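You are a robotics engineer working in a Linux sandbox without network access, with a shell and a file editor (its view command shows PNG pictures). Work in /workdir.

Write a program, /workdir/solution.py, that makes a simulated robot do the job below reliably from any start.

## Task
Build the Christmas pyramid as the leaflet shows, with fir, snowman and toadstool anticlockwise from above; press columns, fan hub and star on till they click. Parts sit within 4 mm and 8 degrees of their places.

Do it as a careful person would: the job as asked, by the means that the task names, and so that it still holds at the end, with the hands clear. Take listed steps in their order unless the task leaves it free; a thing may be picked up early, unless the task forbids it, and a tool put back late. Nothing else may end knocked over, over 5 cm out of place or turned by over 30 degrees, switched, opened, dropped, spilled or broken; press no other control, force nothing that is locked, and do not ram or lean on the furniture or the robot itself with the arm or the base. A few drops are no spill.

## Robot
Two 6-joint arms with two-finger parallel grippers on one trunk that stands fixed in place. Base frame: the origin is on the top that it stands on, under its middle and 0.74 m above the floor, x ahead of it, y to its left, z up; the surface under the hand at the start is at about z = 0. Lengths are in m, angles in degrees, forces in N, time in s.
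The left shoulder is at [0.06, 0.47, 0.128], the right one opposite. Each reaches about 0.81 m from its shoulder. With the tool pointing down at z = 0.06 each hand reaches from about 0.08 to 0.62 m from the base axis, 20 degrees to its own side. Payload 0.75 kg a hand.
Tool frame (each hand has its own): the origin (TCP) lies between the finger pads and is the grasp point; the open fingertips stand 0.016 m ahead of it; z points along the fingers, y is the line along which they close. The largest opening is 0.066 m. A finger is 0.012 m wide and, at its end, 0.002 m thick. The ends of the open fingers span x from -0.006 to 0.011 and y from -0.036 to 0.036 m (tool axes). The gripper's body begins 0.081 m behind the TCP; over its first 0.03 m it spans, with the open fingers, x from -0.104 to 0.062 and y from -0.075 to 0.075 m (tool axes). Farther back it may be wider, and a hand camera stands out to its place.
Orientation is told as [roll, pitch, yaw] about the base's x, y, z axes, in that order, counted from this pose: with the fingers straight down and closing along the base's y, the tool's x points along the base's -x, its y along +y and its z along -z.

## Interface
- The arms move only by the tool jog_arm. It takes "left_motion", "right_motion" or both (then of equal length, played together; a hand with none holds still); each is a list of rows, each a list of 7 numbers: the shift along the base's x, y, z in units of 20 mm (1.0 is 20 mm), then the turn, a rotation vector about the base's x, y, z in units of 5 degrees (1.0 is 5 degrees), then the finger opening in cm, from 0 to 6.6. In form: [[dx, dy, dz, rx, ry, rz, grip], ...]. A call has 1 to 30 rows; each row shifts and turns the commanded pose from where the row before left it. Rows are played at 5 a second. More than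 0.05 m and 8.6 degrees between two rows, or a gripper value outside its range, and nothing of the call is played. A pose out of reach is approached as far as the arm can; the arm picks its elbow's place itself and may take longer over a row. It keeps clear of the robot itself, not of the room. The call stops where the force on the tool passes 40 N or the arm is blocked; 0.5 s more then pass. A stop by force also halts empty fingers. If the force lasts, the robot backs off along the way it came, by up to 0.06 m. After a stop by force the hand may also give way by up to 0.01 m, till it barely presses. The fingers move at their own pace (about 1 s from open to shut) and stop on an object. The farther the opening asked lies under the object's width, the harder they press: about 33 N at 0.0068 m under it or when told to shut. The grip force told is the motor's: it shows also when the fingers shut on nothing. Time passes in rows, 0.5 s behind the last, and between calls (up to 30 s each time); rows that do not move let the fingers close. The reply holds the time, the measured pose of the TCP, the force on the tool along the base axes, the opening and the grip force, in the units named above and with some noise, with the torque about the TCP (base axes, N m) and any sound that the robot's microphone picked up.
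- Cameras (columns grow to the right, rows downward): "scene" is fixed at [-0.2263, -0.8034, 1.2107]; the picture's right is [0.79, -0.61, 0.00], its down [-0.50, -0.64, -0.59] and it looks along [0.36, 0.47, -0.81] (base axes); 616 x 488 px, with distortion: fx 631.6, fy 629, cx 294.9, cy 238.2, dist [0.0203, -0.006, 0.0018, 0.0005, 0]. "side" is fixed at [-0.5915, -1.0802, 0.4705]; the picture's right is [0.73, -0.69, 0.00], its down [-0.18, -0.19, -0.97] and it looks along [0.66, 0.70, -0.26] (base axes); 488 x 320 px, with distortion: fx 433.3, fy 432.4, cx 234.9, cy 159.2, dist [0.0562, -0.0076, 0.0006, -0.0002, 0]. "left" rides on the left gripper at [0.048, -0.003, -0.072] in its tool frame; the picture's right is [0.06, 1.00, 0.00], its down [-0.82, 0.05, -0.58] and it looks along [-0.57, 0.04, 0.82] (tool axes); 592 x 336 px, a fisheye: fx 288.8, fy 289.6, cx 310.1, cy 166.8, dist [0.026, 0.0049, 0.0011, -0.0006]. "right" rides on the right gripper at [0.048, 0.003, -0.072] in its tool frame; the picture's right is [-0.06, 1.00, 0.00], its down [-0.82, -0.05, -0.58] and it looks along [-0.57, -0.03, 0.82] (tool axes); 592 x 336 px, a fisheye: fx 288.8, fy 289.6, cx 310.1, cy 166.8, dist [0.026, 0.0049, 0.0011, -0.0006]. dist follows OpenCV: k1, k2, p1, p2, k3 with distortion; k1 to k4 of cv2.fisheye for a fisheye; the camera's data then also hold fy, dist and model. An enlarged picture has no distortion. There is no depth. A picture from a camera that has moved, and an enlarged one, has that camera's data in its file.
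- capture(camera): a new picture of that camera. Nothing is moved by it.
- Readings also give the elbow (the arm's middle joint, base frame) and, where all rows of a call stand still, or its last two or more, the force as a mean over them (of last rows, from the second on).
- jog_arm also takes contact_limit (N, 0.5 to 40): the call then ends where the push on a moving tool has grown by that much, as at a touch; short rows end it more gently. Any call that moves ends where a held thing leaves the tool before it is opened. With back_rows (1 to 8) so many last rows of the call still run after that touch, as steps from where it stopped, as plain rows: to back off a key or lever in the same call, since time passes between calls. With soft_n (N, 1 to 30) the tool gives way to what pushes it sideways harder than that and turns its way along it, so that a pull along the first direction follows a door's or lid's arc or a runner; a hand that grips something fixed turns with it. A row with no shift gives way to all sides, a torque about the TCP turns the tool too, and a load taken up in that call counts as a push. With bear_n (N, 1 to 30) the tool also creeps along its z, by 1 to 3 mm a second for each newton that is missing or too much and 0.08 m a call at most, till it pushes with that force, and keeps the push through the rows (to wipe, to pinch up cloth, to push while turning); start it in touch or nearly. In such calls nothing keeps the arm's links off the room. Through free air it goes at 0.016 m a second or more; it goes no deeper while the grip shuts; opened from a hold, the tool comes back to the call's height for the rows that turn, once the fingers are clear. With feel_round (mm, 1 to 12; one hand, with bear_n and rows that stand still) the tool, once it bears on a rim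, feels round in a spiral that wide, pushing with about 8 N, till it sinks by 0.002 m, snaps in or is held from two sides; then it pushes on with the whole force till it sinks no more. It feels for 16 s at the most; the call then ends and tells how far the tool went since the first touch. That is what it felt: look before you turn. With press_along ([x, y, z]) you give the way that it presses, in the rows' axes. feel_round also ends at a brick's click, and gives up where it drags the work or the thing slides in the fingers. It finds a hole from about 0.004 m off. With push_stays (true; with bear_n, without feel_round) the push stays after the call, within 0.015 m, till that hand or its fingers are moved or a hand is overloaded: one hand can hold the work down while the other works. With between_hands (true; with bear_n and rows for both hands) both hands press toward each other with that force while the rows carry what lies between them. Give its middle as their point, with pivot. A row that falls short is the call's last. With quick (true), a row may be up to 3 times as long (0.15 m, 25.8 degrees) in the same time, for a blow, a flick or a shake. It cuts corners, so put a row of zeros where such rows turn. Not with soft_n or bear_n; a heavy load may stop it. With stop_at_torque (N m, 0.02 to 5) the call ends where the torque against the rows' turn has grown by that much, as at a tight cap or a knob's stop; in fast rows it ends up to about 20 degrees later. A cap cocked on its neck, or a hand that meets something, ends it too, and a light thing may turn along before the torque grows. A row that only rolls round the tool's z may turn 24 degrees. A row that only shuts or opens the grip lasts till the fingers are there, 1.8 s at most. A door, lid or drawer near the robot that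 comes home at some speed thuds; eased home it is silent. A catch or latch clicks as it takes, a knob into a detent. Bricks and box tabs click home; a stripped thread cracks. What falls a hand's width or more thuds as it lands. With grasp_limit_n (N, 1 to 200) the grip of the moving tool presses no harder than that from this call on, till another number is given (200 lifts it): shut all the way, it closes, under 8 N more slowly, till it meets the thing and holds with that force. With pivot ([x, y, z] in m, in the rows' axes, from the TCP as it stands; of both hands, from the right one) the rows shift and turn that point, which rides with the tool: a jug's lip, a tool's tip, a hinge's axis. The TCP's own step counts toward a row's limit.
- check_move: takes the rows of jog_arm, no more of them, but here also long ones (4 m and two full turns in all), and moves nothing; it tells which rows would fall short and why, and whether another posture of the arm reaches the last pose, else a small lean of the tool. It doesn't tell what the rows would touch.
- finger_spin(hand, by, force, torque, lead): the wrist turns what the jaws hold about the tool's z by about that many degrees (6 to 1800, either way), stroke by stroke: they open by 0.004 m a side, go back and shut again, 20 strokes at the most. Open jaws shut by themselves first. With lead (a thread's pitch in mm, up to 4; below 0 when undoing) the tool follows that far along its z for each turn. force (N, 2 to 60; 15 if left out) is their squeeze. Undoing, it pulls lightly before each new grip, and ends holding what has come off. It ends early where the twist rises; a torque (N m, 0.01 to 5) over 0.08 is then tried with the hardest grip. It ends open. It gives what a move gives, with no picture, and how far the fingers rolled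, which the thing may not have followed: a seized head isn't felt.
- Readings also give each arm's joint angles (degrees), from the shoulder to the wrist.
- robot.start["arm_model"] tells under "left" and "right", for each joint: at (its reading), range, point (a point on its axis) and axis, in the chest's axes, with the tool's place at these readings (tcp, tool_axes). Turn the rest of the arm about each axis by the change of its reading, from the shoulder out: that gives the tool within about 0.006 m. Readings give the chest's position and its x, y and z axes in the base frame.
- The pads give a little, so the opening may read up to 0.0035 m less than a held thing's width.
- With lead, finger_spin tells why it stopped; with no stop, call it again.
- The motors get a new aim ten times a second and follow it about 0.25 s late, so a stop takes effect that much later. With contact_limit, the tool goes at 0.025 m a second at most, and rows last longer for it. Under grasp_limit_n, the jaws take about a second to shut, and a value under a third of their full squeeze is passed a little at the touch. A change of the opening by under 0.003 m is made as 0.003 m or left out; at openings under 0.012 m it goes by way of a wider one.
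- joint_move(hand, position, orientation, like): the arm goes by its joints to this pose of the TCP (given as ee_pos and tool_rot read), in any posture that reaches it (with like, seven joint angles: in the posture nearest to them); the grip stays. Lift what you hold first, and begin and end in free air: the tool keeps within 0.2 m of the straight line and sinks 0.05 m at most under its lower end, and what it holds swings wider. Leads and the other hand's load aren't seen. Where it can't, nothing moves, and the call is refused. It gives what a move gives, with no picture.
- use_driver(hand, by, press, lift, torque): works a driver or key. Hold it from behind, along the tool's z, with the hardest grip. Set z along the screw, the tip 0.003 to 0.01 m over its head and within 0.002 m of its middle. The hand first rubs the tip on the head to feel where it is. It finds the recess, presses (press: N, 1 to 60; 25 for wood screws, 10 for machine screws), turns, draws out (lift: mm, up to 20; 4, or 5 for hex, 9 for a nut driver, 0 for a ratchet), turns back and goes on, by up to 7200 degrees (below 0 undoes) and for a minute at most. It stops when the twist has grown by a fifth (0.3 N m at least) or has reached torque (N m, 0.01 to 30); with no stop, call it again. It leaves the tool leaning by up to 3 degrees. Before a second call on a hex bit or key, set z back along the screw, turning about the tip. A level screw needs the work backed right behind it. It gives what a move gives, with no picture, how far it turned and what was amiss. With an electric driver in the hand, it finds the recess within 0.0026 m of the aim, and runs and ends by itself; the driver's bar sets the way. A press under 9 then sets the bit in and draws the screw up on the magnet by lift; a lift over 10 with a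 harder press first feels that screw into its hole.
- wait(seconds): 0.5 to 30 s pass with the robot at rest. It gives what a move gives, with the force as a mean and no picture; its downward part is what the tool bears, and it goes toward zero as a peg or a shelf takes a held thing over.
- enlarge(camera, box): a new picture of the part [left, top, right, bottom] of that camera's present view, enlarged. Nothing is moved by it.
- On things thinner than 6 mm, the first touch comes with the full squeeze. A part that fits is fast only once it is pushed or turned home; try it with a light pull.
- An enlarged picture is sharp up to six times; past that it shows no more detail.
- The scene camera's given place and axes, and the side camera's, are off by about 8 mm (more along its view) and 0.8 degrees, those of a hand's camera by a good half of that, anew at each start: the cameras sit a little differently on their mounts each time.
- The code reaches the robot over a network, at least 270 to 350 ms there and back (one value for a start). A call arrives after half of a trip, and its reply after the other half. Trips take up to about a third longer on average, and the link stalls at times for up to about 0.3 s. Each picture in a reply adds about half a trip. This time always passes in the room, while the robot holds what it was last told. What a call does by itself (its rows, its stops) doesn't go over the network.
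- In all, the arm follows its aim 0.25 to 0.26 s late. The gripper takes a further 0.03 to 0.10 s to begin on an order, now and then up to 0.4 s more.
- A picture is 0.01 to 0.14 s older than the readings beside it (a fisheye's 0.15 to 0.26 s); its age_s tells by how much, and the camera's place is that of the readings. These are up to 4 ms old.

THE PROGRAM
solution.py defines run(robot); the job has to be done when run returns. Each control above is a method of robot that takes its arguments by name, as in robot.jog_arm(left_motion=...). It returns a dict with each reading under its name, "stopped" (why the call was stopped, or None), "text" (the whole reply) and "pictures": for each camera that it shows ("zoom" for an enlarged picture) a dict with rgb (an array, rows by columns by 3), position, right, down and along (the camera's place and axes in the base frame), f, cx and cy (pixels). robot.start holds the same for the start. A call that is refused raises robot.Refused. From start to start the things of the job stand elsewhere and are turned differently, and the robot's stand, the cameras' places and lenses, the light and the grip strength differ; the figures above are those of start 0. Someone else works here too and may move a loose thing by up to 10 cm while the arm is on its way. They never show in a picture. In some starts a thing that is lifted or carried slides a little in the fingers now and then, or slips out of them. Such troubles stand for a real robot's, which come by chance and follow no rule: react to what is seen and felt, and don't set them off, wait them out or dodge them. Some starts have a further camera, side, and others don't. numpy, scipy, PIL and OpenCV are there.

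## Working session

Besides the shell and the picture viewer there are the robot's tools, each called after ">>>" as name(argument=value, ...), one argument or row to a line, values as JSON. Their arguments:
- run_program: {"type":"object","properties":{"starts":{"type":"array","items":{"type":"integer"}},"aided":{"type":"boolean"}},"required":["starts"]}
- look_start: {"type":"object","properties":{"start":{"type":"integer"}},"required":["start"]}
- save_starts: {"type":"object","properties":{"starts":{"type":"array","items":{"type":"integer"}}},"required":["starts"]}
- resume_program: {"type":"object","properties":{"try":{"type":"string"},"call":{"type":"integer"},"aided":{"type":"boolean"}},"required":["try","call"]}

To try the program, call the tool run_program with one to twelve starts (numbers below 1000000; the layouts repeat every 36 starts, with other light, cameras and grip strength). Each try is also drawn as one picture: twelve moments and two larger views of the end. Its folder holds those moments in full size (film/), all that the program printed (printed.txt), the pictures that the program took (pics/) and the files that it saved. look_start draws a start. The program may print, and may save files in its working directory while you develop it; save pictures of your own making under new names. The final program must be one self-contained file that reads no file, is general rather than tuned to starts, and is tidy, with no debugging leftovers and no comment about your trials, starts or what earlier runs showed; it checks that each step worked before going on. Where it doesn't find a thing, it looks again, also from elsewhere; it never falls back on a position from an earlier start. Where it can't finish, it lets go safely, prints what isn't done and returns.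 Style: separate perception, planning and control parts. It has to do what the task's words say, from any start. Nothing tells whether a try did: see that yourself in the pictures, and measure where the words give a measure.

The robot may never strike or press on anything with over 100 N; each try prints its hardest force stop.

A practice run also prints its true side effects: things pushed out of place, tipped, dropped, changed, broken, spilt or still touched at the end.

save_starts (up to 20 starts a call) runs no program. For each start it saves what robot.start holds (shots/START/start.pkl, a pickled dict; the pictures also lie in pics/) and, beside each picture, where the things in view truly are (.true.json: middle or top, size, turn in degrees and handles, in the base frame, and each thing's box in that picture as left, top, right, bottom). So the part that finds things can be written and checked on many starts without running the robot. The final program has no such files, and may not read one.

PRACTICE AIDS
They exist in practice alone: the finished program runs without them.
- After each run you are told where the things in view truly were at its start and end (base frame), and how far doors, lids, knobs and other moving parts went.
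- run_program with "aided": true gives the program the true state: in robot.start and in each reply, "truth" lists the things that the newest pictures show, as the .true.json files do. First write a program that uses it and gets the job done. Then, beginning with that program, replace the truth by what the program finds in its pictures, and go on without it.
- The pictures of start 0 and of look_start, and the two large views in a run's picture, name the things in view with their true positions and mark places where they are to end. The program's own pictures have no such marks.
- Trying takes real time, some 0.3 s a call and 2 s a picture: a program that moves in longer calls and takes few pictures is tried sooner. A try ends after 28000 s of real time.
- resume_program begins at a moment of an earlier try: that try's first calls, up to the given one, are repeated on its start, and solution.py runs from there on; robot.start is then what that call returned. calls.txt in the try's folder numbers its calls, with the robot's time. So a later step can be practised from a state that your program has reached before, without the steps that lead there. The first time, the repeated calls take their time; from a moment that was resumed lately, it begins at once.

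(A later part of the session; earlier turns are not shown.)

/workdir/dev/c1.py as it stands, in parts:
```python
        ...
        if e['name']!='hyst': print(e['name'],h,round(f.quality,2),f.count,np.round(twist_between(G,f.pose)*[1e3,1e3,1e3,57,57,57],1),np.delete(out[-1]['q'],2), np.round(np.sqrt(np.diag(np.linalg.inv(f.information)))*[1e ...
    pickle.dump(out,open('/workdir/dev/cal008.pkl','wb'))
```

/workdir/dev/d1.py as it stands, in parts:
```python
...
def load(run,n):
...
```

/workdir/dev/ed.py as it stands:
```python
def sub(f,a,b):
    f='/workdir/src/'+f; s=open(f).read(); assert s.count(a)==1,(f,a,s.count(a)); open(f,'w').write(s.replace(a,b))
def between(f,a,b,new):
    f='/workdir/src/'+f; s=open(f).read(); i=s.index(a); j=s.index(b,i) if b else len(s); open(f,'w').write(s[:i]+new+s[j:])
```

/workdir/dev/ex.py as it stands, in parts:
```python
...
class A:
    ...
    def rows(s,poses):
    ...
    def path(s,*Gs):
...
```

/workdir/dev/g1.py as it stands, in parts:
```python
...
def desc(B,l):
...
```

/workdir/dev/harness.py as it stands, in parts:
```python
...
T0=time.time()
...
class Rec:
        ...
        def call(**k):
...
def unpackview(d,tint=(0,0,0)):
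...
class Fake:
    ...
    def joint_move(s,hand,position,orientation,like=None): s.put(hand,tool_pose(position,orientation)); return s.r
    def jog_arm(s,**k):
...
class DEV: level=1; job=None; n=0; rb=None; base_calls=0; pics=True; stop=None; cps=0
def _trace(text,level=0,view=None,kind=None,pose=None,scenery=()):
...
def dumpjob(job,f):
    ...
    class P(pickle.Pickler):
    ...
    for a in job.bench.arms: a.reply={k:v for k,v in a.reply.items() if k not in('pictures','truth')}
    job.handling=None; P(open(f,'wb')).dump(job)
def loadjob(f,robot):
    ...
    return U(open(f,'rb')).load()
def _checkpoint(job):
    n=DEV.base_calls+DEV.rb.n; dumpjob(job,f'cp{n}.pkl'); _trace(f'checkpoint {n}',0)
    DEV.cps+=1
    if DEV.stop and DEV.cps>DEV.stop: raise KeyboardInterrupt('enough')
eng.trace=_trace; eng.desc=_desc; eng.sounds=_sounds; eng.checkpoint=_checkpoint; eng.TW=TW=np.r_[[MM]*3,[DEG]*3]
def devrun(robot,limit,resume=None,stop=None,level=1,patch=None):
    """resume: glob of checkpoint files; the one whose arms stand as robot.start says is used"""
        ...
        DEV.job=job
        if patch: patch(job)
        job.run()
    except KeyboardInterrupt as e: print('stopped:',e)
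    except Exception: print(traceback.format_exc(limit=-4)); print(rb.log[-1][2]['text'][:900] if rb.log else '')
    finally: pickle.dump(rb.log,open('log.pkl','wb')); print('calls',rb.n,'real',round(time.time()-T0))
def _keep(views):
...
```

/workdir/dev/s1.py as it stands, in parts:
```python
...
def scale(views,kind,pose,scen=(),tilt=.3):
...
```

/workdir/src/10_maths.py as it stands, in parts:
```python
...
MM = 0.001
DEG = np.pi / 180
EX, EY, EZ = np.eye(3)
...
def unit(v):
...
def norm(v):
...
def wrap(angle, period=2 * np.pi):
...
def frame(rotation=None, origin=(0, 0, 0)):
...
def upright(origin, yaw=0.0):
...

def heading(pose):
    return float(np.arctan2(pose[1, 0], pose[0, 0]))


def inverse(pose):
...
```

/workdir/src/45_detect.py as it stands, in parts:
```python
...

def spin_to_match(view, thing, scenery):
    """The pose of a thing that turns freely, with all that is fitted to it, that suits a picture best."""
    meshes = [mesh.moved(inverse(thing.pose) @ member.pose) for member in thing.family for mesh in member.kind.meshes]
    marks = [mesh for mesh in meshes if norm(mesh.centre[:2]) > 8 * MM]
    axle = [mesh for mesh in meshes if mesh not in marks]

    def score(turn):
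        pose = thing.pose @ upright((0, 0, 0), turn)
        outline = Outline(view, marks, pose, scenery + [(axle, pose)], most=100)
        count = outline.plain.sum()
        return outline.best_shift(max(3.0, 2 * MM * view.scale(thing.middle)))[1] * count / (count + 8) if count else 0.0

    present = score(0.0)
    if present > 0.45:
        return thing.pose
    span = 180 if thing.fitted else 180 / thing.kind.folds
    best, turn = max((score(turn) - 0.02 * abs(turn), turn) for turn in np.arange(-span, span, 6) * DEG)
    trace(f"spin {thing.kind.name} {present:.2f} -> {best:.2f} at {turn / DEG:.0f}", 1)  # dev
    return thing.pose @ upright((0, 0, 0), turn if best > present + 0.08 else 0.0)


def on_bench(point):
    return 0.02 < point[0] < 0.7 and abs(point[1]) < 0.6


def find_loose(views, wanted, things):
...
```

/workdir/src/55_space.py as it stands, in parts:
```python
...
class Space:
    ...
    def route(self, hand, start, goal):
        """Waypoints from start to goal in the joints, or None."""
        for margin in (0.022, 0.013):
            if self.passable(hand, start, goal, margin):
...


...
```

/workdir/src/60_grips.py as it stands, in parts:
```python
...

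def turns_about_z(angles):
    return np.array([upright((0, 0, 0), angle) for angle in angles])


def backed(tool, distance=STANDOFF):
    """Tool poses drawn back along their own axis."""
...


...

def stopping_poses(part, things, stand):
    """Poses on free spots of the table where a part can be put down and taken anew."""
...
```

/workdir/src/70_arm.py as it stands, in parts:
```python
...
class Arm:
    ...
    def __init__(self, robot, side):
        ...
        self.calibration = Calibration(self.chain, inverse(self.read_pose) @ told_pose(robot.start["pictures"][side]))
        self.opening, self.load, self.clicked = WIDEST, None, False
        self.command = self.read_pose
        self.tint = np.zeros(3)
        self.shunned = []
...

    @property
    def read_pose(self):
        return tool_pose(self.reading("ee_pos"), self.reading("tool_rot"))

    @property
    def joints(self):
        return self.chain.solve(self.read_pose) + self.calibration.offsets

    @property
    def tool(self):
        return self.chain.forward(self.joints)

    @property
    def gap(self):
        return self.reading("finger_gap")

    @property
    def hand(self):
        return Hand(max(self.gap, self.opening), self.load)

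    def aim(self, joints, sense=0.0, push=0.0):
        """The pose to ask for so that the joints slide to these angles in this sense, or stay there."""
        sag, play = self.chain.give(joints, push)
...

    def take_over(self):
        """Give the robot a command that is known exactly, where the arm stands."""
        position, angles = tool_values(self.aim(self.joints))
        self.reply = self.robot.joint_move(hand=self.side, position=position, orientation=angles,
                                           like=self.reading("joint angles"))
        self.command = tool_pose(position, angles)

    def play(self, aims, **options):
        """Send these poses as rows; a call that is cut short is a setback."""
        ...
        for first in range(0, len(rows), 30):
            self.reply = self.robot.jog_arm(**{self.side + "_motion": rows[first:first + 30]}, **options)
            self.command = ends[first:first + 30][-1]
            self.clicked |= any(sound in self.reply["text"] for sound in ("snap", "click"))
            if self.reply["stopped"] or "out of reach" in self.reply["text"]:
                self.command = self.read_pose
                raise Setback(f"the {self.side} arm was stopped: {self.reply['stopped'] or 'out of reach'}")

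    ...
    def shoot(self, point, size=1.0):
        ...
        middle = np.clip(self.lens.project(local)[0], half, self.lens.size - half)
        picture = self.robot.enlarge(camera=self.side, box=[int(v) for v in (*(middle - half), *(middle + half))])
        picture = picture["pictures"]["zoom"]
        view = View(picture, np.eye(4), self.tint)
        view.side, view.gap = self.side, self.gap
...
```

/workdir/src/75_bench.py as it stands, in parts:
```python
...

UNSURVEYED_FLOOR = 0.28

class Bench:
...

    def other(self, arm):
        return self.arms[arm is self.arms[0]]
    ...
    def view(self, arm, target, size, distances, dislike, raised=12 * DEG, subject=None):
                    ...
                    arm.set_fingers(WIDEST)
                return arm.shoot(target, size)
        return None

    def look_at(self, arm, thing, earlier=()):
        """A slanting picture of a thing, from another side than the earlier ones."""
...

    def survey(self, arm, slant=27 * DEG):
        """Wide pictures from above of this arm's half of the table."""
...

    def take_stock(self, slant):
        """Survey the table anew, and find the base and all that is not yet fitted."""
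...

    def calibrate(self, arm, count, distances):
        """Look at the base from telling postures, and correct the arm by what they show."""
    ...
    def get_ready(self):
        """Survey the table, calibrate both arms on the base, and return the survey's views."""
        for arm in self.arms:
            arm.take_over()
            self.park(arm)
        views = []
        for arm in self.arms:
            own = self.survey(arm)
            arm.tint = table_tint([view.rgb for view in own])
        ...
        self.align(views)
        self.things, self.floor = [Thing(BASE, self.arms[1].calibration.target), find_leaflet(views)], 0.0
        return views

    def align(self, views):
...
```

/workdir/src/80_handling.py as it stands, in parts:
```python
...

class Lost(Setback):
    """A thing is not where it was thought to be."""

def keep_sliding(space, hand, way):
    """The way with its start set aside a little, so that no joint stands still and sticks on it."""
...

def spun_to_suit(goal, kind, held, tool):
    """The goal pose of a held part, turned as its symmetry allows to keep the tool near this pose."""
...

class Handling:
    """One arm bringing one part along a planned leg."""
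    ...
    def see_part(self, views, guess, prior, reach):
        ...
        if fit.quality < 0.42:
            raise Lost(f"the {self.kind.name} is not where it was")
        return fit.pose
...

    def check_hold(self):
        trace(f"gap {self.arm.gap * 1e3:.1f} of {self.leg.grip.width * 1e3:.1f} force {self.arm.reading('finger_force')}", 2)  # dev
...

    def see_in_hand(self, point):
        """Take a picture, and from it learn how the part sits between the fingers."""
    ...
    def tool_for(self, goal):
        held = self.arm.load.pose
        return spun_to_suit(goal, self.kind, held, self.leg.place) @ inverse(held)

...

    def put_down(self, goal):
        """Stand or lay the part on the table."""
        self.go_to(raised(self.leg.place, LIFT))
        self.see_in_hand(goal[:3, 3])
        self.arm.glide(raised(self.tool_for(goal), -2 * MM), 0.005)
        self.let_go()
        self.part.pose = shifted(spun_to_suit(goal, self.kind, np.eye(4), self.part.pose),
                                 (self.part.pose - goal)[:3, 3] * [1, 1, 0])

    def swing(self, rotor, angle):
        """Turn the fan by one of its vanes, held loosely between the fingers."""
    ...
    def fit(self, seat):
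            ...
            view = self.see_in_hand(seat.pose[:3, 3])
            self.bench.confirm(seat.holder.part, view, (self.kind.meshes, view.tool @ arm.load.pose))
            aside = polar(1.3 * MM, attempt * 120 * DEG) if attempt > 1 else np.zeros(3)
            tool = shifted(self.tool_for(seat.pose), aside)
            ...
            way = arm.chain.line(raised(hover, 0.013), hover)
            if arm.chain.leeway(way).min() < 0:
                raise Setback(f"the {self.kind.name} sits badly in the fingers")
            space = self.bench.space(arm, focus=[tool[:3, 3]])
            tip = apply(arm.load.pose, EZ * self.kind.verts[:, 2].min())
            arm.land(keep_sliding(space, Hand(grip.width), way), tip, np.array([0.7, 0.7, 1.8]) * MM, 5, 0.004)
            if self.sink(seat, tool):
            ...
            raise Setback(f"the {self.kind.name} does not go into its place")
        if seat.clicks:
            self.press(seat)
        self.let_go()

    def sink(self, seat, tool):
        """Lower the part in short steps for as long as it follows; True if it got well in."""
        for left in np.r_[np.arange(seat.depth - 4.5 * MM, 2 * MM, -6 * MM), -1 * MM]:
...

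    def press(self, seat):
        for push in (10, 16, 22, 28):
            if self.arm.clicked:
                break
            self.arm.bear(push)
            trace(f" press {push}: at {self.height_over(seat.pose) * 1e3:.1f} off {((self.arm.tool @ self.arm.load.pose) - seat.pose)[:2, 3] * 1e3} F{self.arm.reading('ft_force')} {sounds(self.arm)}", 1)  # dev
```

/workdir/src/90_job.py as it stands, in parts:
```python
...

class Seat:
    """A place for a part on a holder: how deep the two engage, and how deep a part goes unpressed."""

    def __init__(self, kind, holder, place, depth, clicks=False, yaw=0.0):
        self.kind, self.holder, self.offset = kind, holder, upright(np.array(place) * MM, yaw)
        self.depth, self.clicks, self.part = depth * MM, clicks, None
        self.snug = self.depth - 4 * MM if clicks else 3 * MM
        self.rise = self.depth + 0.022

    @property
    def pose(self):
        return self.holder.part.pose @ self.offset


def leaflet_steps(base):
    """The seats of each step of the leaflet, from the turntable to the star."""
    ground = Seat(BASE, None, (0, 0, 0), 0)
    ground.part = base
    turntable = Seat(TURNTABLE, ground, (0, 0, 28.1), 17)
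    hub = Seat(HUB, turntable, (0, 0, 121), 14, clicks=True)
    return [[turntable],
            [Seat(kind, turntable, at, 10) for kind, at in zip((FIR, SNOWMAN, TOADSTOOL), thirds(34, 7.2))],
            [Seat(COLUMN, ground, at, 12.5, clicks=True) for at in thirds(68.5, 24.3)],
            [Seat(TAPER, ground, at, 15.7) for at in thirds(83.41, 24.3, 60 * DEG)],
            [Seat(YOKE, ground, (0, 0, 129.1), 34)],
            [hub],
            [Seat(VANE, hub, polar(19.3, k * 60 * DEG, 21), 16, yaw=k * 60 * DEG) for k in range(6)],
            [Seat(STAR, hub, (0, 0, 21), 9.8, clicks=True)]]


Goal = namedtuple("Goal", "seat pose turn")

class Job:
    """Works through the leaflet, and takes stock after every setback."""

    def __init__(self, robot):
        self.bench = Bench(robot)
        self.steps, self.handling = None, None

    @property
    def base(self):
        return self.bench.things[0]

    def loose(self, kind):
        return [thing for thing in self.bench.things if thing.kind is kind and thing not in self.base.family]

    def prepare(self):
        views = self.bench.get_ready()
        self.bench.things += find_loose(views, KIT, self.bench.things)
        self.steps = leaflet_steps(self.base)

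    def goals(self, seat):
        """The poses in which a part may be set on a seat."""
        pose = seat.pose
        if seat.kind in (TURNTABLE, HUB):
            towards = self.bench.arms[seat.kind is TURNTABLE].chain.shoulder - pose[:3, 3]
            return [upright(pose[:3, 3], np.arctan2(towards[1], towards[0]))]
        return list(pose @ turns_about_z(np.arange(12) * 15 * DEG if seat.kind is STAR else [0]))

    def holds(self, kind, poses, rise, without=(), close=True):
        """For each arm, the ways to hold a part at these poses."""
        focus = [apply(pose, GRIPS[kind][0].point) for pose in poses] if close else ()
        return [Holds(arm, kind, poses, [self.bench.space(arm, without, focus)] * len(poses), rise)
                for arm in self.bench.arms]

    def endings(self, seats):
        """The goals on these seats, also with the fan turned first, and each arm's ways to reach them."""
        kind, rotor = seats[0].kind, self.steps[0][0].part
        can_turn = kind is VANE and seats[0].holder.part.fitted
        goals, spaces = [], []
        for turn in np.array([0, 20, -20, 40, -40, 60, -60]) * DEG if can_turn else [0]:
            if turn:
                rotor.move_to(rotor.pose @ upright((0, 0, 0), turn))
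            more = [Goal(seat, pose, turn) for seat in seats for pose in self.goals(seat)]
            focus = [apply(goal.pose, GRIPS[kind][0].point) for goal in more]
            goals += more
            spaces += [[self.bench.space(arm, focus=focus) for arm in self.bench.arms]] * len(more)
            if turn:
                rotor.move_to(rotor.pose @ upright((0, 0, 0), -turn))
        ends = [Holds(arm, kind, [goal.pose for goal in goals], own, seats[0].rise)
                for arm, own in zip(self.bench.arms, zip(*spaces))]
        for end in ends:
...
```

```bash
cd /workdir; cp -r src /tmp/src_025; cd dev; cat > /tmp/e1.py <<'E'
import sys; sys.path.insert(0,'/workdir/dev')
from ed import *
sub('30_shapes.py','''    @property
    def body(self):''','''    @property
    def assembly(self):
        """The meshes of the thing and of all that is fitted to it, in its own frame."""
        return [mesh.moved(inverse(self.pose) @ member.pose) for member in self.family for mesh in member.kind.meshes]

    @property
    def body(self):''')
between('45_detect.py','def spin_to_match','def on_bench','''def spin_to_match(view, thing, scenery):
    """The pose of a thing that turns freely, by the marks off its axis and the parts fitted to it."""
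    meshes = thing.assembly
    marks = [mesh for mesh in meshes if norm(mesh.centre[:2]) > 8 * MM]
    scenery = scenery + [([mesh for mesh in meshes if mesh not in marks], thing.pose)]

    def score(pose):
        outline = Outline(view, marks, pose, scenery, most=100)
        count = outline.plain.sum()
        return outline.best_shift(max(3.0, 2 * MM * view.scale(thing.middle)))[1] * count / (count + 8) if count else 0.0

    def refine(pose):
        return fit_body([view], marks, pose, spread(1.5 * MM, 0.05, 4, 0.7 * MM), scenery, 4 * MM, most=200)

    best = refine(thing.pose)
    if best.quality < 0.65:
        half = 180 / thing.kind.folds
        poses = sorted(thing.pose @ turns_about_z(np.arange(-half, half, 6) * DEG), key=score)[-2:]
        trace(f"spin {thing.kind.name} q{best.quality:.2f} n{best.count} -> {[(round(heading(inverse(thing.pose) @ p) / DEG), round(refine(p).quality, 2)) for p in poses]}", 1)  # dev
        rival = max((refine(pose) for pose in poses), key=lambda fit: fit.quality * (fit.count > 30))
        best = rival if rival.quality * (rival.count > 30) > max(best.quality + 0.12, 0.45) else best
    return best.pose if best.quality > 0.4 else thing.pose


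''')
between('60_grips.py','def turns_about_z','def backed','')
sub('10_maths.py','def heading(pose):','''def turns_about_z(angles):
    return np.array([upright((0, 0, 0), angle) for angle in angles])


def heading(pose):''')
sub('60_grips.py','def stopping_poses(','''def leg_down(stops, grip):
    """The cheapest way to put down a part that is held with this grip, or None."""
    stops.costs[:, [other is not grip for other in stops.grips]] = np.inf
    for _ in range(4000):
        goal, number = np.unravel_index(stops.least.argmin(), stops.least.shape)
        if np.isinf(stops.least[goal, number]):
            break
        if stops.settled(goal, number):
            return Leg(stops.arm, grip, None, stops.tool(goal, number), goal, stops.least[goal, number])
    return None


def stopping_poses(''')
sub('55_space.py','for margin in (0.022, 0.013):','for margin in (0.022, 0.013, 0.007):')

sub('70_arm.py','''        self.opening, self.load, self.clicked = WIDEST, None, False
        self.command = self.read_pose
''','''        self.opening, self.load, self.clicked = WIDEST, None, False
        self.command, self.in_charge = self.read_pose, False
''')
sub('70_arm.py','''        self.command = tool_pose(position, angles)

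''','''        self.command, self.in_charge = tool_pose(position, angles), True

    def listen(self, reply):
        self.clicked |= any(sound in reply["text"] for sound in ("snap", "click"))
        return reply

''')
sub('70_arm.py','''            self.reply = self.robot.jog_arm(**{self.side + "_motion": rows[first:first + 30]}, **options)
            self.command = ends[first:first + 30][-1]
            self.clicked |= any(sound in self.reply["text"] for sound in ("snap", "click"))
''','''            self.reply = self.listen(self.robot.jog_arm(**{self.side + "_motion": rows[first:first + 30]}))
            self.command = ends[first:first + 30][-1]
''')
sub('70_arm.py','def play(self, aims, **options):','def play(self, aims):')
sub('70_arm.py','''                self.command = self.read_pose
                raise''','''                self.command, self.in_charge = self.read_pose, False
                raise''')
sub('70_arm.py','''        picture = self.robot.enlarge(camera=self.side, box=[int(v) for v in (*(middle - half), *(middle + half))])
        picture = picture["pictures"]["zoom"]
''','''        box = [int(edge) for edge in (*(middle - half), *(middle + half))]
        picture = self.listen(self.robot.enlarge(camera=self.side, box=box))["pictures"]["zoom"]
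''')

sub('75_bench.py','''    def other(self, arm):''','''    @property
    def base(self):
        return self.things[0]

    @property
    def rotor(self):
        return next((part for part in self.base.fitted if part.kind is TURNTABLE), None)

    def loose(self, kind):
        return [thing for thing in self.things if thing.kind is kind and thing not in self.base.family]

    def other(self, arm):''')
sub('75_bench.py','''                return arm.shoot(target, size)
''','''                view = arm.shoot(target, size)
                view.riders += [(arm.load.kind.meshes, view.tool @ arm.load.pose)] if arm.load else []
                return view
''')
between('75_bench.py','    def look_at(','    def survey(','''    def look_at(self, thing, earlier=()):
        """A slanting picture of a thing, from another side than the earlier ones."""
        def dislike(_, sights):
            cost = 50 * np.abs(np.arccos(-unit(sights)[:, 2]) - 48 * DEG)
            for view in earlier:
                cost += 80 * np.maximum(unit(sights) @ unit(thing.middle - view.eye) - 0.6, 0)
            return cost

        for arm in (self.working, self.other(self.working)):
            view = self.view(arm, thing.middle, 0.26, (0.2, 0.24, 0.29), dislike, subject=thing)
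            if view is not None:
                return view
        raise Setback(f"there is no view of the {thing.kind.name}")

    def correct(self, holder, pose):
        """Shift the pyramid, and turn it or its rotor, so that one of its members comes to this pose."""
        turning = self.base if holder is self.base else self.rotor
        turning.move_to(turning.pose @ upright((0, 0, 0), heading(inverse(holder.pose) @ pose)))
        self.base.move_to(shifted(self.base.pose, (pose - holder.pose)[:3, 3]))

    def confirm(self, holder, view, *bodies):
        """Correct the pyramid's pose by a picture, most finely at one holder; False if it is not there."""
        def scenery(left_out):
            others = [thing for thing in self.things if thing not in left_out]
            return bodies_near(others, BASE, self.base.pose) + list(bodies)

        base = self.base
        self.correct(base, shifted(base.pose, -EZ * base.pose[2, 3]))
        if holder is not base:
            self.correct(holder, spin_to_match(view, holder, scenery(holder.family)))
        fit = fit_body([view], base.assembly, base.pose, spread(3 * MM, 0.05, 1, 0.7 * MM), scenery(base.family), 6 * MM)
        trace(f"whole q{fit.quality:.2f} n{fit.count} {fit.count and twist_between(base.pose, fit.pose) / TW}", 1)  # dev
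        if fit.quality < 0.38:
            trace("whole failed", 0, view, BASE, base.pose)  # dev
            return fit.count < 40
        self.correct(base, fit.pose)
        prior = spread(1 * MM, 0.05, 1 if holder is base else 3, 0.5 * MM)
        fit = fit_body([view], holder.kind.meshes, holder.pose, prior, scenery([holder]))
        trace(f"confirm {holder.kind.name} q{fit.quality:.2f} n{fit.count} {fit.count and twist_between(holder.pose, fit.pose) / TW}", 1, view, holder.kind, fit.pose if fit.count else holder.pose)  # dev
        if fit.quality > 0.4 and fit.count > 30:
            self.correct(holder, fit.pose)
        return True

''')
between('75_bench.py','    def take_stock(','    def calibrate(','''    def survey_anew(self, slant):
        """Survey the whole table from well above it, and find the base again."""
        self.floor = 0.12
        try:
            views = [view for arm in (self.working, self.other(self.working)) for view in self.survey(arm, slant)]
        finally:
            self.floor = 0.0
        keepviews(views)  # dev
        base = self.base
        fit = settle(views, BASE, base.pose, base.family[1:])
        found = [] if fit.quality > 0.65 else find(views, BASE, self.things[1:2], within=on_bench)
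        best = max(found + [fit], key=lambda each: each.quality)
        trace(f"base anew q{fit.quality:.2f} {best.quality:.2f} {best.quality and twist_between(base.pose, best.pose) / TW}", 0)  # dev
        if best.quality > 0.4:
            turn = wrap(heading(best.pose) - heading(base.pose), 120 * DEG)
            base.move_to(upright(best.pose[:3, 3], heading(base.pose) + turn))
        return views

    def list_loose(self, views, known=()):
        """Find all that is not fitted, held or known otherwise; True if nothing of the kit is missing."""
        def missing():
            there = self.things + [arm.load for arm in self.arms if arm.load]
            return {kind: count - sum(thing.kind is kind for thing in there) for kind, count in KIT.items()}

        self.things = self.things[:2] + self.base.family[1:] + list(known)
        self.things += find_loose(views, missing(), self.things)
        trace(f"stock {[(t.kind.name, round(float(t.quality), 2)) for t in self.things[2:] if t not in self.base.family]} missing {[k.name for k, n in missing().items() if n > 0]}", 0)  # dev
        return max(missing().values()) <= 0

''')
sub('75_bench.py','''        for arm in self.arms:
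            arm.take_over()
''','''        self.things, self.floor = [], UNSURVEYED_FLOOR
        for arm in self.arms:
            arm.calibration = Calibration(arm.chain, arm.calibration.told_mount)
            arm.take_over()
''')
sub('75_bench.py','''find_leaflet(views)], 0.0
        return views''','''find_leaflet(views)], 0.0
        keepviews(views)  # dev
        return views''')

between('80_handling.py','class Lost(','def keep_sliding','')
s=open('/workdir/src/80_handling.py').read().replace('raise Lost(','raise Setback('); open('/workdir/src/80_handling.py','w').write(s)
between('80_handling.py','    def check_hold(','    def see_in_hand','''    @property
    def holding(self):
        return -5 * MM < self.arm.gap - self.leg.grip.width < 3 * MM

    def check_hold(self):
        trace(f"gap {self.arm.gap * 1e3:.1f} of {self.leg.grip.width * 1e3:.1f} force {self.arm.reading('finger_force')}", 2)  # dev
        if not self.holding:
            raise Setback(f"the {self.kind.name} is not between the fingers")

    def break_off(self):
        """After a setback, lift a part that is still held, or else open the fingers."""
        arm = self.arm
        arm.shunned += [tool for tool in (self.leg.pick, self.leg.place) if tool is not None]
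        arm.play([arm.command] * 3)
        if arm.load and arm.gap > 4 * MM:
            way = arm.chain.line(arm.tool, raised(arm.tool, lift_of(self.kind)))
            arm.follow(way[:max(2, np.logical_and.accumulate(arm.chain.leeway(way) > 0).sum())], 0.008)
        else:
            arm.load = None
            arm.set_fingers(min(WIDEST, max(self.leg.grip.wide, arm.gap + 6 * MM)))

''')
between('80_handling.py','    def put_down(','    def swing(','''    def put_down(self, goal):
        """Stand or lay the part on the table."""
        self.go_to(raised(self.leg.place, LIFT))
        self.see_in_hand(goal[:3, 3])
        self.arm.glide(raised(self.tool_for(goal), -2 * MM), 0.005)
        self.let_go()
        self.part.pose = shifted(spun_to_suit(goal, self.kind, np.eye(4), self.part.pose),
                                 (self.part.pose - goal)[:3, 3] * [1, 1, 0])

''')
sub('80_handling.py','''            self.bench.confirm(seat.holder.part, view, (self.kind.meshes, view.tool @ arm.load.pose))
''','''            if not self.bench.confirm(seat.holder.part, view, (self.kind.meshes, view.tool @ arm.load.pose)):
                raise Setback("the pyramid is not where it was")
''')
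sub('80_handling.py','''            if arm.chain.leeway(way).min() < 0:
                raise Setback(f"the {self.kind.name} sits badly in the fingers")
            space = self.bench.space(arm, focus=[tool[:3, 3]])
''','''            space, home = self.bench.space(arm, focus=[tool[:3, 3]]), arm.chain.solve(tool)
            if arm.chain.leeway(np.vstack([way, home])).min() < 0 or space.clearance(Hand(grip.width), home) < -1 * MM:
                raise Setback(f"the {self.kind.name} sits badly in the fingers")
''')
sub('80_handling.py','np.array([0.7, 0.7, 1.8]) * MM, 5, 0.004)','np.array([0.8, 0.8, 2.0]) * MM, 5, 0.004)')
sub('80_handling.py','''        if seat.clicks:
            self.press(seat)
        self.let_go()
''','''        if seat.clicks:
            self.press(seat)
            seat.fast = arm.clicked
        seat.spin_to(arm.tool @ arm.load.pose)
        self.let_go()
''')
between('80_handling.py','    def press(',None,'''    def press(self, seat):
        """Push harder and harder till the part clicks."""
        for push in (12, 18, 23, 28, 33, 37):
            if self.arm.clicked or self.height_over(seat.pose) < -8 * MM:
                return
            try:
                self.arm.bear(push)
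            except Setback:
                return
            trace(f" press {push}: at {self.height_over(seat.pose) * 1e3:.1f} off {((self.arm.tool @ self.arm.load.pose) - seat.pose)[:2, 3] * 1e3} F{self.arm.reading('ft_force')} {sounds(self.arm)}", 1)  # dev

''')

between('90_job.py','class Seat:','def leaflet_steps','''class Seat:
    """A place for a part on a holder: how deep the two engage, and how deep a part goes unpressed."""

    def __init__(self, kind, holder, place, depth, clicks=False, yaw=0.0):
        self.kind, self.holder, self.offset = kind, holder, upright(np.array(place) * MM, yaw)
        self.depth, self.clicks, self.fast, self.part = depth * MM, clicks, False, None
        self.snug = self.depth - 4 * MM if clicks else 3 * MM
        self.rise = self.depth + 0.022

    @property
    def pose(self):
        return self.holder.part.pose @ self.offset

    def spin_to(self, pose):
        """Take on the turn of a part at this pose, as far as the seat leaves that free."""
        self.offset = spun_to_suit(self.offset, self.kind, inverse(self.holder.part.pose), pose, before=True)

    def occupant(self, views, things):
        """The part that these views show at the seat, or None."""
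        others = [thing for thing in things if thing is not self.part]
        fit = settle(views, self.kind, self.pose, others, spread(0.7 * MM, 4, 6, 5 * MM), 5 * MM)
        trace(f"occupant {self.kind.name} q{fit.quality:.2f} n{fit.count} {fit.count and twist_between(self.pose, fit.pose) / TW}", 0, views[-1], self.kind, fit.pose if fit.count else self.pose)  # dev
        return Thing(self.kind, fit.pose, fit.quality) if fit.quality > 0.45 else None

    def holds_home(self, part):
        off = twist_between(self.pose, part.pose)
        return self.fast if self.clicks else norm(off[:3]) < 2.8 * MM and norm(off[3:5]) < 5.5 * DEG


''')
sub('90_job.py','''        self.offset = spun_to_suit(self.offset, self.kind, inverse(self.holder.part.pose), pose, before=True)
''','''        self.offset = spun_to_suit(self.offset, self.kind, inverse(self.holder.part.pose) @ pose)
''')
between('80_handling.py','def spun_to_suit','class Handling','''def spun_to_suit(goal, kind, pose):
    """The goal pose of a part, turned as its symmetry allows to come near another pose."""
    turn = heading(inverse(goal) @ pose)
    step = 2 * np.pi / (kind.folds or 1e6) if kind in (YOKE, VANE) or goal[2, 2] < 0.9 else 1e-6
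    return goal @ upright((0, 0, 0), np.round(turn / step) * step)


''')
sub('80_handling.py','spun_to_suit(goal, self.kind, held, self.leg.place) @','spun_to_suit(goal, self.kind, self.leg.place @ held) @')
sub('80_handling.py','spun_to_suit(goal, self.kind, np.eye(4), self.part.pose)','spun_to_suit(goal, self.kind, self.part.pose)')
sub('90_job.py','(0, 0, 121), 14, clicks','(0, 0, 120), 15, clicks')
between('90_job.py','class Job:','    def goals(','''class Job:
    """Works through the leaflet, and takes stock after every setback."""

    MOST_MOVES, MOST_SETBACKS = 90, 16

    def __init__(self, robot):
        self.bench = Bench(robot)
        self.steps, self.handling = None, None

    @property
    def step(self):
        """The first step of the leaflet that is not complete."""
        return next((step for step in self.steps if any(seat.part is None for seat in step)), [])

''')
between('90_job.py','    def endings(',None,'''    def endings(self, seats, without):
        """The goals on these seats, also with the fan turned first, and each arm's ways to reach them."""
        kind, rotor = seats[0].kind, self.bench.rotor
        can_turn = kind is VANE and seats[0].holder.part.fitted and not without
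        goals, spaces = [], []
        for turn in np.array([0, 20, -20, 40, -40, 60, -60]) * DEG if can_turn else [0]:
            if turn:
                rotor.move_to(rotor.pose @ upright((0, 0, 0), turn))
            more = [Goal(seat, pose, turn) for seat in seats for pose in self.goals(seat)]
            focus = [apply(goal.pose, GRIPS[kind][0].point) for goal in more]
            goals += more
            spaces += [[self.bench.space(arm, without, focus) for arm in self.bench.arms]] * len(more)
            if turn:
                rotor.move_to(rotor.pose @ upright((0, 0, 0), -turn))
        ends = [Holds(arm, kind, [goal.pose for goal in goals], own, seats[0].rise)
                for arm, own in zip(self.bench.arms, zip(*spaces))]
        for end in ends:
            end.costs += np.array([2.5 + abs(goal.turn) if goal.turn else 0 for goal in goals])[:, None, None]
        return goals, ends

    def plan(self, seats):
        """The best next leg, with its part and its goal: a seat, or a stop on the table."""
        kind, bench = seats[0].kind, self.bench
        astray = [part for part in bench.loose(kind) if norm((part.middle - bench.base.middle)[:2]) < 0.1][:1]
        goals, ends = self.endings(seats, astray)
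        starts = {part: self.holds(kind, [part.pose], lift_of(kind), [part]) for part in astray or bench.loose(kind)}
        plans = []
        for part, start in starts.items():
            leg = direct_leg(start, ends)
            plans += [(leg.cost, part, leg, goals[leg.goal])] if leg else []
        for part, start in starts.items():
            if min([plan[0] for plan in plans], default=np.inf) > 10:
                poses = stopping_poses(part, bench.things, bench.stand)
                leg = leg_to_stop(start, self.holds(kind, poses, LIFT, [part], close=False), ends)
                plans += [(leg.cost + 5, part, leg, Goal(None, poses[leg.goal], 0))] if leg else []
        if not plans:
            raise Setback(f"no {kind.name} can be brought to its place")
        return min(plans, key=lambda plan: plan[0])[1:]

    def turn_fan(self, hub, angle):
        rotor = self.bench.rotor
        angles, plans = angle * np.array([1, 0.75, 0.5, 0.3]), []
        for vane in hub.fitted:
            poses = rotor.pose @ turns_about_z(angles) @ inverse(rotor.pose) @ vane.pose
            ends = self.holds(VANE, poses, 0.0, rotor.family)
            for end in ends:
                end.costs += np.array([0, 4, 8, 12])[:, None, None]
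            leg = direct_leg(self.holds(VANE, [vane.pose], 0.0, [vane]), ends)
            plans += [(leg, vane)] if leg else []
        if not plans:
            raise Setback("the fan cannot be turned")
        leg, vane = min(plans, key=lambda plan: plan[0].cost)
        trace(f"== turn fan {angle / DEG:.0f} by {angles[leg.goal] / DEG:.0f} {desc(leg)}", 0)  # dev
        self.handling = Handling(self.bench, vane, leg)
        self.handling.swing(rotor, angles[leg.goal])
        self.handling = None
        if not self.bench.confirm(hub, self.bench.look_at(hub)):
            raise Setback("the fan is not as it was left")

    def advance(self):
        """Bring one part to a seat of the present step, or nearer to it."""
        seats = [seat for seat in self.step if seat.part is None]
        if seats[0].kind is not VANE:
            seats = [max(seats, key=lambda seat: norm(seat.pose[:3, 3] - self.bench.arms[1].chain.shoulder))]
        part, leg, goal = self.plan(seats)
        if goal.turn:
            self.turn_fan(goal.seat.holder.part, goal.turn)
            return
        trace(f"== {part.kind.name} {desc(leg)} {'' if goal.seat else 'stop'} at {part.pose[:3, 3] * 1e3}", 0)  # dev
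        self.handling = Handling(self.bench, part, leg)
        self.handling.take()
        if goal.seat is None:
            self.handling.put_down(goal.pose)
            self.handling = None
        else:
            self.handling.fit(goal.seat)
            self.inspect(part, goal.seat)

    def fill(self, seat, part):
        seat.spin_to(part.pose)
        part.pose, seat.part = seat.pose, part
        seat.holder.part.fitted.append(part)
        self.bench.things += [] if part in self.bench.things else [part]

    def clear(self, seat):
        seat.holder.part.fitted.remove(seat.part)
        self.bench.things.remove(seat.part)
        seat.part = None

    def inspect(self, part, seat):
        """Look whether a part that was let go is home in its seat, and where the pyramid now stands."""
        self.fill(seat, part)
        views = []
        try:
            for _ in range(3):
                views.append(self.bench.look_at(part, views))
                self.bench.confirm(seat.holder.part, views[-1])
                seen = seat.occupant(views, self.bench.things)
                if seen and seat.holds_home(seen):
                    seat.spin_to(seen.pose)
                    part.pose, self.handling = seat.pose, None
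                    return
            raise Setback(f"the {part.kind.name} is not seen to be home")
        except Setback:
            if not seat.fast:
                seat.holder.part.fitted.remove(part)
                seat.part = None
            raise

    def review(self, step, views):
        """See anew which seats of a step are filled; returns the parts that sit there but are not home."""
        bench, holder = self.bench, step[0].holder.part
        close = []
        for _ in range(2):
            close.append(bench.look_at(holder, close))
            bench.confirm(holder, close[-1])
        for seat in step:
            if seat.part and not seat.fast:
                self.clear(seat)
        if step[0].kind is FIR:
            def filled(pose):
                holder.move_to(pose)
                return sum(seat.occupant(close, bench.base.family) is not None for seat in step)

            holder.move_to(max(holder.pose @ turns_about_z(holder.kind.turns), key=filled))
        astray = []
        for seat in [seat for seat in step if seat.part is None]:
            seen = seat.occupant(views + close, bench.base.family)
            if seen and seat.holds_home(seen):
                self.fill(seat, seen)
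            elif seen:
                astray.append(seen)
        return astray

    def take_stock(self, views=()):
        """Find out where everything is, from more and more sides while something is missing."""
        astray = None
        for slant in np.array([27, 42, 14]) * DEG:
            if astray is not None or not views:
                views = self.bench.survey_anew(slant) + list(views)
            if astray is None:
                astray = self.review(self.step, views) if self.step and self.begun else []
            if self.bench.list_loose(views, astray):
                return

    def set_aside(self):
        """Put the part that is still in a hand down on a free spot of the table."""
        handling, bench = self.handling, self.bench
        bench.take_turn(handling.arm)
        handling.part.pose = handling.arm.tool @ handling.arm.load.pose
        poses = stopping_poses(handling.part, bench.things, bench.stand)
        leg = leg_down(Holds(handling.arm, handling.kind, poses, [bench.space(handling.arm)] * len(poses), LIFT),
                       handling.leg.grip)
        if leg is None:
            raise Setback(f"there is no spot to put the {handling.kind.name} down")
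        trace(f"== set aside {handling.kind.name} {desc(leg)}", 0)  # dev
        handling.leg = leg
        handling.put_down(poses[leg.goal])

    def withdraw(self):
        """Break off what a hand was doing, and take it out of the way."""
        arm = self.bench.working
        if self.handling:
            self.handling.break_off()
        if arm:
            self.bench.park(arm)
        for arm in self.bench.arms:
            if not arm.in_charge:
                arm.take_over()

    def recover(self):
        self.withdraw()
        self.take_stock()
        if self.handling and self.handling.arm.load:
            self.set_aside()
        self.handling = None

    def run(self):
        setbacks, troubled = 0, False
        for _ in range(self.MOST_MOVES):
            try:
                if self.steps is None:
                    views = self.bench.get_ready()
                    self.steps, self.begun = leaflet_steps(self.bench.base), False
                    self.take_stock(views)
                elif troubled:
                    self.recover()
                troubled = False
                if not self.step:
                    break
                checkpoint(self)  # dev
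                self.begun = True
                self.advance()
            except (Setback, self.bench.arms[0].robot.Refused) as setback:
                trace(f"!! {setback} | {self.bench.working and self.bench.working.reply['text'][:300]!r}", -1)  # dev
                setbacks, troubled = setbacks + 1, True
                if setbacks > self.MOST_SETBACKS:
                    break
        self.finish()

    def finish(self):
        """Leave the hands empty and clear, and tell what is not done."""
        for last_step in ([self.set_aside] if self.handling and self.handling.arm.load else []) + [self.withdraw]:
            try:
                last_step()
            except Setback as setback:
                print(f"While stopping: {setback}.")
        undone = [seat.kind.name for step in self.steps or [] for seat in step if seat.part is None]
        if self.steps is None or undone:
            print("Not fitted:", ", ".join(undone) or "any part")
        else:
            print("The pyramid is built.")
''')
E
python3 /tmp/e1.py && timeout 100 python3 -c "
from harness import *
print('ok')"; grep -n "Lost" ../src/*.py
```

```text
ok
```

```bash
cd /workdir/dev; cat > /tmp/e2.py <<'E'
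import sys; sys.path.insert(0,'/workdir/dev')
from ed import *
between('90_job.py','    def take_stock(','    def set_aside','''    def list_parts(self, views, astray=()):
        """Find the loose parts, looking from more sides while some are missing."""
        for slant in np.array([42, 14]) * DEG:
            if self.bench.list_loose(views, astray):
                return
            views = self.bench.survey_anew(slant) + views
        self.bench.list_loose(views, astray)

''')
between('90_job.py','    def recover(','    def finish','''    def prepare(self):
        views = self.bench.get_ready()
        self.steps = leaflet_steps(self.bench.base)
        self.list_parts(views)

    def recover(self):
        self.withdraw()
        views = self.bench.survey_anew(SURVEY_SLANT)
        self.list_parts(views, self.review(self.step, views) if self.step else [])
        if self.handling and self.handling.arm.load:
            self.set_aside()
        self.handling = None

    def run(self):
        setbacks, troubled = 0, False
        for _ in range(self.MOST_MOVES):
            try:
                checkpoint(self, troubled)  # dev
                if self.steps is None:
                    self.prepare()
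                elif troubled:
                    self.recover()
                elif self.step:
                    self.advance()
                else:
                    break
                troubled = False
            except Setback as setback:
                trace(f"!! {setback} | {self.bench.working and self.bench.working.reply['text'][:260]!r}", -1)  # dev
                setbacks, troubled = setbacks + 1, True
                if setbacks > self.MOST_SETBACKS:
                    break
        self.finish()

''')
sub('90_job.py','''        handling, bench = self.handling, self.bench
        bench.take_turn(handling.arm)
''','''        handling, bench = self.handling, self.bench
        bench.floor = 0.0
        bench.take_turn(handling.arm)
''')
sub('75_bench.py','''        self.floor = 0.12
        try:
            views = [view for arm in (self.working, self.other(self.working)) for view in self.survey(arm, slant)]
        finally:
            self.floor = 0.0
''','''        self.floor = DOUBTFUL_FLOOR
        views = [view for arm in (self.working, self.other(self.working)) for view in self.survey(arm, slant)]
''')
sub('75_bench.py','''        self.things += find_loose(views, missing(), self.things)
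''','''        self.things += find_loose(views, missing(), self.things)
        self.floor = 0.0
''')
sub('75_bench.py','UNSURVEYED_FLOOR = 0.28','UNSURVEYED_FLOOR, DOUBTFUL_FLOOR = 0.28, 0.125\nSURVEY_SLANT = 27 * DEG')
sub('75_bench.py','def survey(self, arm, slant=27 * DEG):','def survey(self, arm, slant):')
sub('75_bench.py','own = self.survey(arm)','own = self.survey(arm, SURVEY_SLANT)')
sub('70_arm.py','''        self.reply = self.robot.joint_move(hand=self.side, position=position, orientation=angles,
                                           like=self.reading("joint angles"))
''','''        self.reply = self.call("joint_move", hand=self.side, position=position, orientation=angles,
                               like=self.reading("joint angles"))
''')
between('70_arm.py','    def listen(','    def play(','')
sub('70_arm.py','''    def take_over(self):''','''    def call(self, control, **arguments):
        """Use one of the robot's controls, and note any click that is heard."""
        try:
            reply = getattr(self.robot, control)(**arguments)
        except self.robot.Refused as refusal:
            raise Setback(f"{control} was refused: {refusal}") from refusal
        self.clicked |= any(sound in reply["text"] for sound in ("snap", "click"))
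        return reply

    def take_over(self):''')
sub('70_arm.py','self.listen(self.robot.jog_arm(**{self.side + "_motion": rows[first:first + 30]}))','self.call("jog_arm", **{self.side + "_motion": rows[first:first + 30]})')
sub('70_arm.py','self.listen(self.robot.enlarge(camera=self.side, box=box))','self.call("enlarge", camera=self.side, box=box)')
E
python3 /tmp/e2.py; python3 - <<'E'
s=open('/workdir/dev/harness.py').read()
s=s.replace('''def _checkpoint(job):
    n=DEV.base_calls+DEV.rb.n; dumpjob(job,f'cp{n}.pkl'); _trace(f'checkpoint {n}',0)
''','''def _checkpoint(job,troubled=False):
    if job.steps is None: return
    n=DEV.base_calls+DEV.rb.n; job.troubled=troubled; dumpjob(job,f'cp{n}.pkl'); _trace(f'checkpoint {n} real {time.time()-T0:.0f} cpu {time.process_time():.0f}',0)
''')
s=s.replace("job.handling=None; P(open(f,'wb')).dump(job)","P(open(f,'wb')).dump(job)")
s=s.replace("        if patch: patch(job)\n","        job.MOST_SETBACKS=setbacks\n        if patch: patch(job)\n        if getattr(job,'troubled',False): job.recover()\n")
s=s.replace("level=1,patch=None):","level=1,patch=None,setbacks=6):")
s=s.replace("print('calls',rb.n,'real',round(time.time()-T0))","print('calls',rb.n,'real',round(time.time()-T0),'cpu',round(time.process_time()))")
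open('/workdir/dev/harness.py','w').write(s)
E
cat > /workdir/solution.py <<'E'
import sys; sys.path.insert(0,'/workdir/dev')
from harness import *
def patch(job):
    for a in job.bench.arms: a.in_charge=True
    for st in job.steps:
        for s in st:
            s.fast=bool(s.part) and s.clicks
            if s.part and s.kind is not VANE:
                if s.kind is HUB: s.offset[2,3]=0.120
                s.spin_to(s.part.pose); s.part.move_to(s.pose)
            elif s.part: s.part.pose=s.pose
    job.troubled=True
def run(robot): devrun(robot,900,'025_start0/cp527.pkl',stop=7,level=0,patch=patch,setbacks=1)
E
cd /workdir/dev; cat > /tmp/t.py <<'E'
from harness import *
import sys
# offline smoke test of confirm with old checkpoints and the views that followed them
class RB: pass
exec(open('/workdir/solution.py').read().split('from harness import *')[1])
eng.trace=lambda text,*a,**k: print('   ',text)
np.set_printoptions(precision=1,suppress=True)
for cp,vs,hk in (('024_start0/cp337',[10,12,14],TURNTABLE),('024_start0/cp377',[20,21],HUB),('024_start0/cp421',[32,33],HUB),('025_start0/cp456',[3,7,8],HUB),('025_start0/cp492',[16,19,21],HUB)):
    for spin in (0,17):
        job=loadjob(f'/workdir/runs/{cp}.pkl',RB()); patch(job); b=job.bench
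        holder=[t for t in b.base.family if t.kind is hk][0]
        b.rotor.move_to(b.rotor.pose@upright((0,0,0),spin*DEG))
        print(cp,spin,b.base.pose[:3,3]*1e3)
        for n in vs[:3 if spin==0 else 1]:
            p=pickle.load(open(f'/workdir/runs/{cp.split("/")[0]}/v{n:03d}.pkl','rb')); arm=b.arms[p[0]['side']=='right']; v=unpackview(p[0],arm.tint)
            t=time.time(); r=b.confirm(holder,v); print('  ',n,r,b.base.pose[:3,3]*1e3,round(heading(holder.pose)/DEG,1),'t',round(time.time()-t,2))
E
timeout 300 python3 /tmp/t.py 2>&1 | cut -c1-150 || true; PYTHONPATH=/workdir/dev timeout 300 python3 /tmp/t.py 2>&1 | cut -c1-150
```

```text
Traceback (most recent call last):
  File "/tmp/t.py", line 1, in <module>
    from harness import *
ModuleNotFoundError: No module named 'harness'
Traceback (most recent call last):
  File "/tmp/t.py", line 1, in <module>
    from harness import *
  File "/workdir/dev/harness.py", line 2, in <module>
    from eng import *
  File "/workdir/dev/eng.py", line 3, in <module>
    exec(compile(open(_f).read(),_f,'exec'),globals())
    ~~~~^^^^^^^^^^^^^^^^^^^^^^^^^^^^^^^^^^^^^^^^^^^^^^
  File "/workdir/src/00_head.py", line 7, in <module>
    import cv2
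ModuleNotFoundError: No module named 'cv2'
```

```bash
cd /workdir/dev; cp /tmp/t.py q1.py; timeout 300 python3 q1.py 2>&1 | cut -c1-150
```

```text
024_start0/cp337 0 [320.2 -41.    0.2]
    whole q0.78 n239 [-0.2 -0.7 -0.7  0.  -0.   0.7]
    confirm turntable q0.48 n118 [ 0.  -0.4  0.   0.  -0.   0.1]
   10 True [319.4 -45.1  -0.4] -120.3 t 0.13
    whole q0.72 n256 [-0.1  0.1 -0.6  0.   0.  -0. ]
    confirm turntable q0.49 n142 [-0.  -0.1  0.  -0.   0.  -0.1]
   12 True [319.7 -45.   -0.3] -119.6 t 0.16
    whole q0.72 n257 [-0.   0.  -0.5  0.   0.   0. ]
    confirm turntable q0.47 n137 [-0.  -0.1  0.  -0.   0.  -0.1]
   14 True [319.5 -44.9  -0.3] -119.7 t 0.13
024_start0/cp337 17 [320.2 -41.    0.2]
    spin turntable q0.15 n19 -> [(-30, 0.68), (-24, 0.69)]
    whole q0.71 n227 [-0.5 -2.7 -0.4  0.  -0.   0.8]
    confirm turntable q0.44 n114 [ 0.1 -0.5  0.   0.  -0.   0.3]
   10 True [319.4 -45.1  -0.4] -124.0 t 0.35
024_start0/cp377 0 [320.2 -41.    0.2]
    spin hub q0.27 n203 -> [(-6, 0.26), (0, 0.27)]
    whole q0.52 n297 [-0.2 -2.9 -0.5 -0.   0.   0.5]
    confirm hub q0.36 n550 [-0.   0.1  0.1 -0.   0.  -0.4]
   20 True [320.  -44.   -0.5] 117.4 t 0.38
    spin hub q0.00 n0 -> [(-6, 0.0), (0, 0.0)]
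    whole q0.65 n375 [ 0.1  0.4 -0.3 -0.   0.   0.1]
    confirm hub q0.57 n370 [-0.   0.4  0.2  0.   0.  -0.7]
   21 True [320.  -43.2  -0.1] 116.8 t 0.23
024_start0/cp377 17 [320.2 -41.    0.2]
    spin hub q0.11 n175 -> [(-24, 0.26), (-18, 0.27)]
    whole q0.50 n293 [-0.2 -3.  -0.5 -0.   0.   0.5]
    confirm hub q0.29 n526 [-0.   0.2  0.  -0.   0.  -1. ]
   20 True [320.  -44.   -0.5] 134.4 t 0.38
024_start0/cp421 0 [320.2 -41.    0.2]
    spin hub q0.33 n169 -> [(-6, 0.16), (0, 0.33)]
    whole q0.28 n221 [-2.1 -2.4 -0.5  0.   0.   0.2]
    whole failed
   32 False [320.2 -41.   -0. ] 116.5 t 0.29
    whole q0.65 n342 [-1.2 -1.1 -0.7 -0.   0.   0.6]
    confirm hub q0.56 n288 [ 0.3 -0.4 -0.1  0.   0.  -1.2]
   33 True [319.5 -43.6  -0.3] 115.5 t 0.14
024_start0/cp421 17 [320.2 -41.    0.2]
    spin hub q0.07 n151 -> [(-24, 0.13), (-18, 0.32)]
    whole q0.12 n217 [-2.2 -2.  -0.2  0.   0.   0.1]
    whole failed
   32 False [320.2 -41.   -0. ] 133.5 t 0.29
025_start0/cp456 0 [320.2 -41.    0.2]
    whole q0.73 n255 [ 0.6  0.9  0.1  0.  -0.  -0.1]
    confirm hub q0.75 n395 [-0.2 -0.5  0.3 -0.  -0.   0.2]
   3 True [320.1 -42.2  -0.3] 84.4 t 0.19
    spin hub q0.61 n152 -> [(12, 0.09), (0, 0.61)]
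    whole q0.49 n260 [ 1.  -0.4 -0.3 -0.  -0.   0.6]
    confirm hub q0.24 n418 [-0.5  0.2 -0.2  0.  -0.  -1. ]
   7 True [320.8 -43.8  -0.2] 86.2 t 0.4
    whole q0.68 n355 [ 1.  -0.9 -0.4 -0.  -0.   0.2]
    confirm hub q0.56 n280 [-0.2  0.2 -0.  -0.  -0.  -0.1]
   8 True [320.1 -43.7  -0.7] 86.0 t 0.16
025_start0/cp456 17 [320.2 -41.    0.2]
    spin hub q0.10 n177 -> [(-12, 0.84), (-18, 0.88)]
    whole q0.77 n250 [ 0.7  1.1 -0.1  0.  -0.  -0.2]
    confirm hub q0.76 n400 [-0.3 -0.6  0.4 -0.  -0.   0.3]
   3 True [320.1 -42.2  -0.4] 84.3 t 0.39
025_start0/cp492 0 [320.2 -41.    0.2]
    spin hub q0.63 n166 -> [(0, 0.63), (-12, 0.18)]
    whole q0.71 n249 [-0.   0.1  0.   0.   0.   0. ]
    confirm hub q0.80 n254 [ 0.4 -0.3 -0.6  0.   0.   0.1]
   16 True [320.6 -44.6  -0.4] 85.2 t 0.38
    whole q0.74 n221 [ 0.3 -0.2 -0.1 -0.  -0.   0.2]
    confirm hub q0.71 n348 [-0.2  0.1  0.3 -0.   0.  -0.4]
   19 True [320.4 -44.3   0. ] 86.1 t 0.19
    whole q0.68 n177 [-0.2  0.  -0.2  0.   0.  -0. ]
    confirm hub q0.60 n284 [ 0.1 -0.   0.1  0.   0.   0.1]
   21 True [319.5 -44.4   0.4] 86.5 t 0.17
025_start0/cp492 17 [320.2 -41.    0.2]
    spin hub q0.06 n124 -> [(-30, 0.1), (-18, 0.63)]
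    whole q0.70 n248 [-0.1  0.1  0.   0.   0.   0.1]
    confirm hub q0.81 n253 [ 0.4 -0.3 -0.6  0.   0.   0.1]
   16 True [320.7 -44.6  -0.4] 85.2 t 0.42
```

```bash
cd /workdir; (nohup sh -c 'for i in $(seq 1 40); do sleep 20; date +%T; ps aux --sort=-%cpu | head -4 | tail -3 | cut -c1-130; done' > /tmp/top.txt 2>&1 &)
```

```text
(no output)
```

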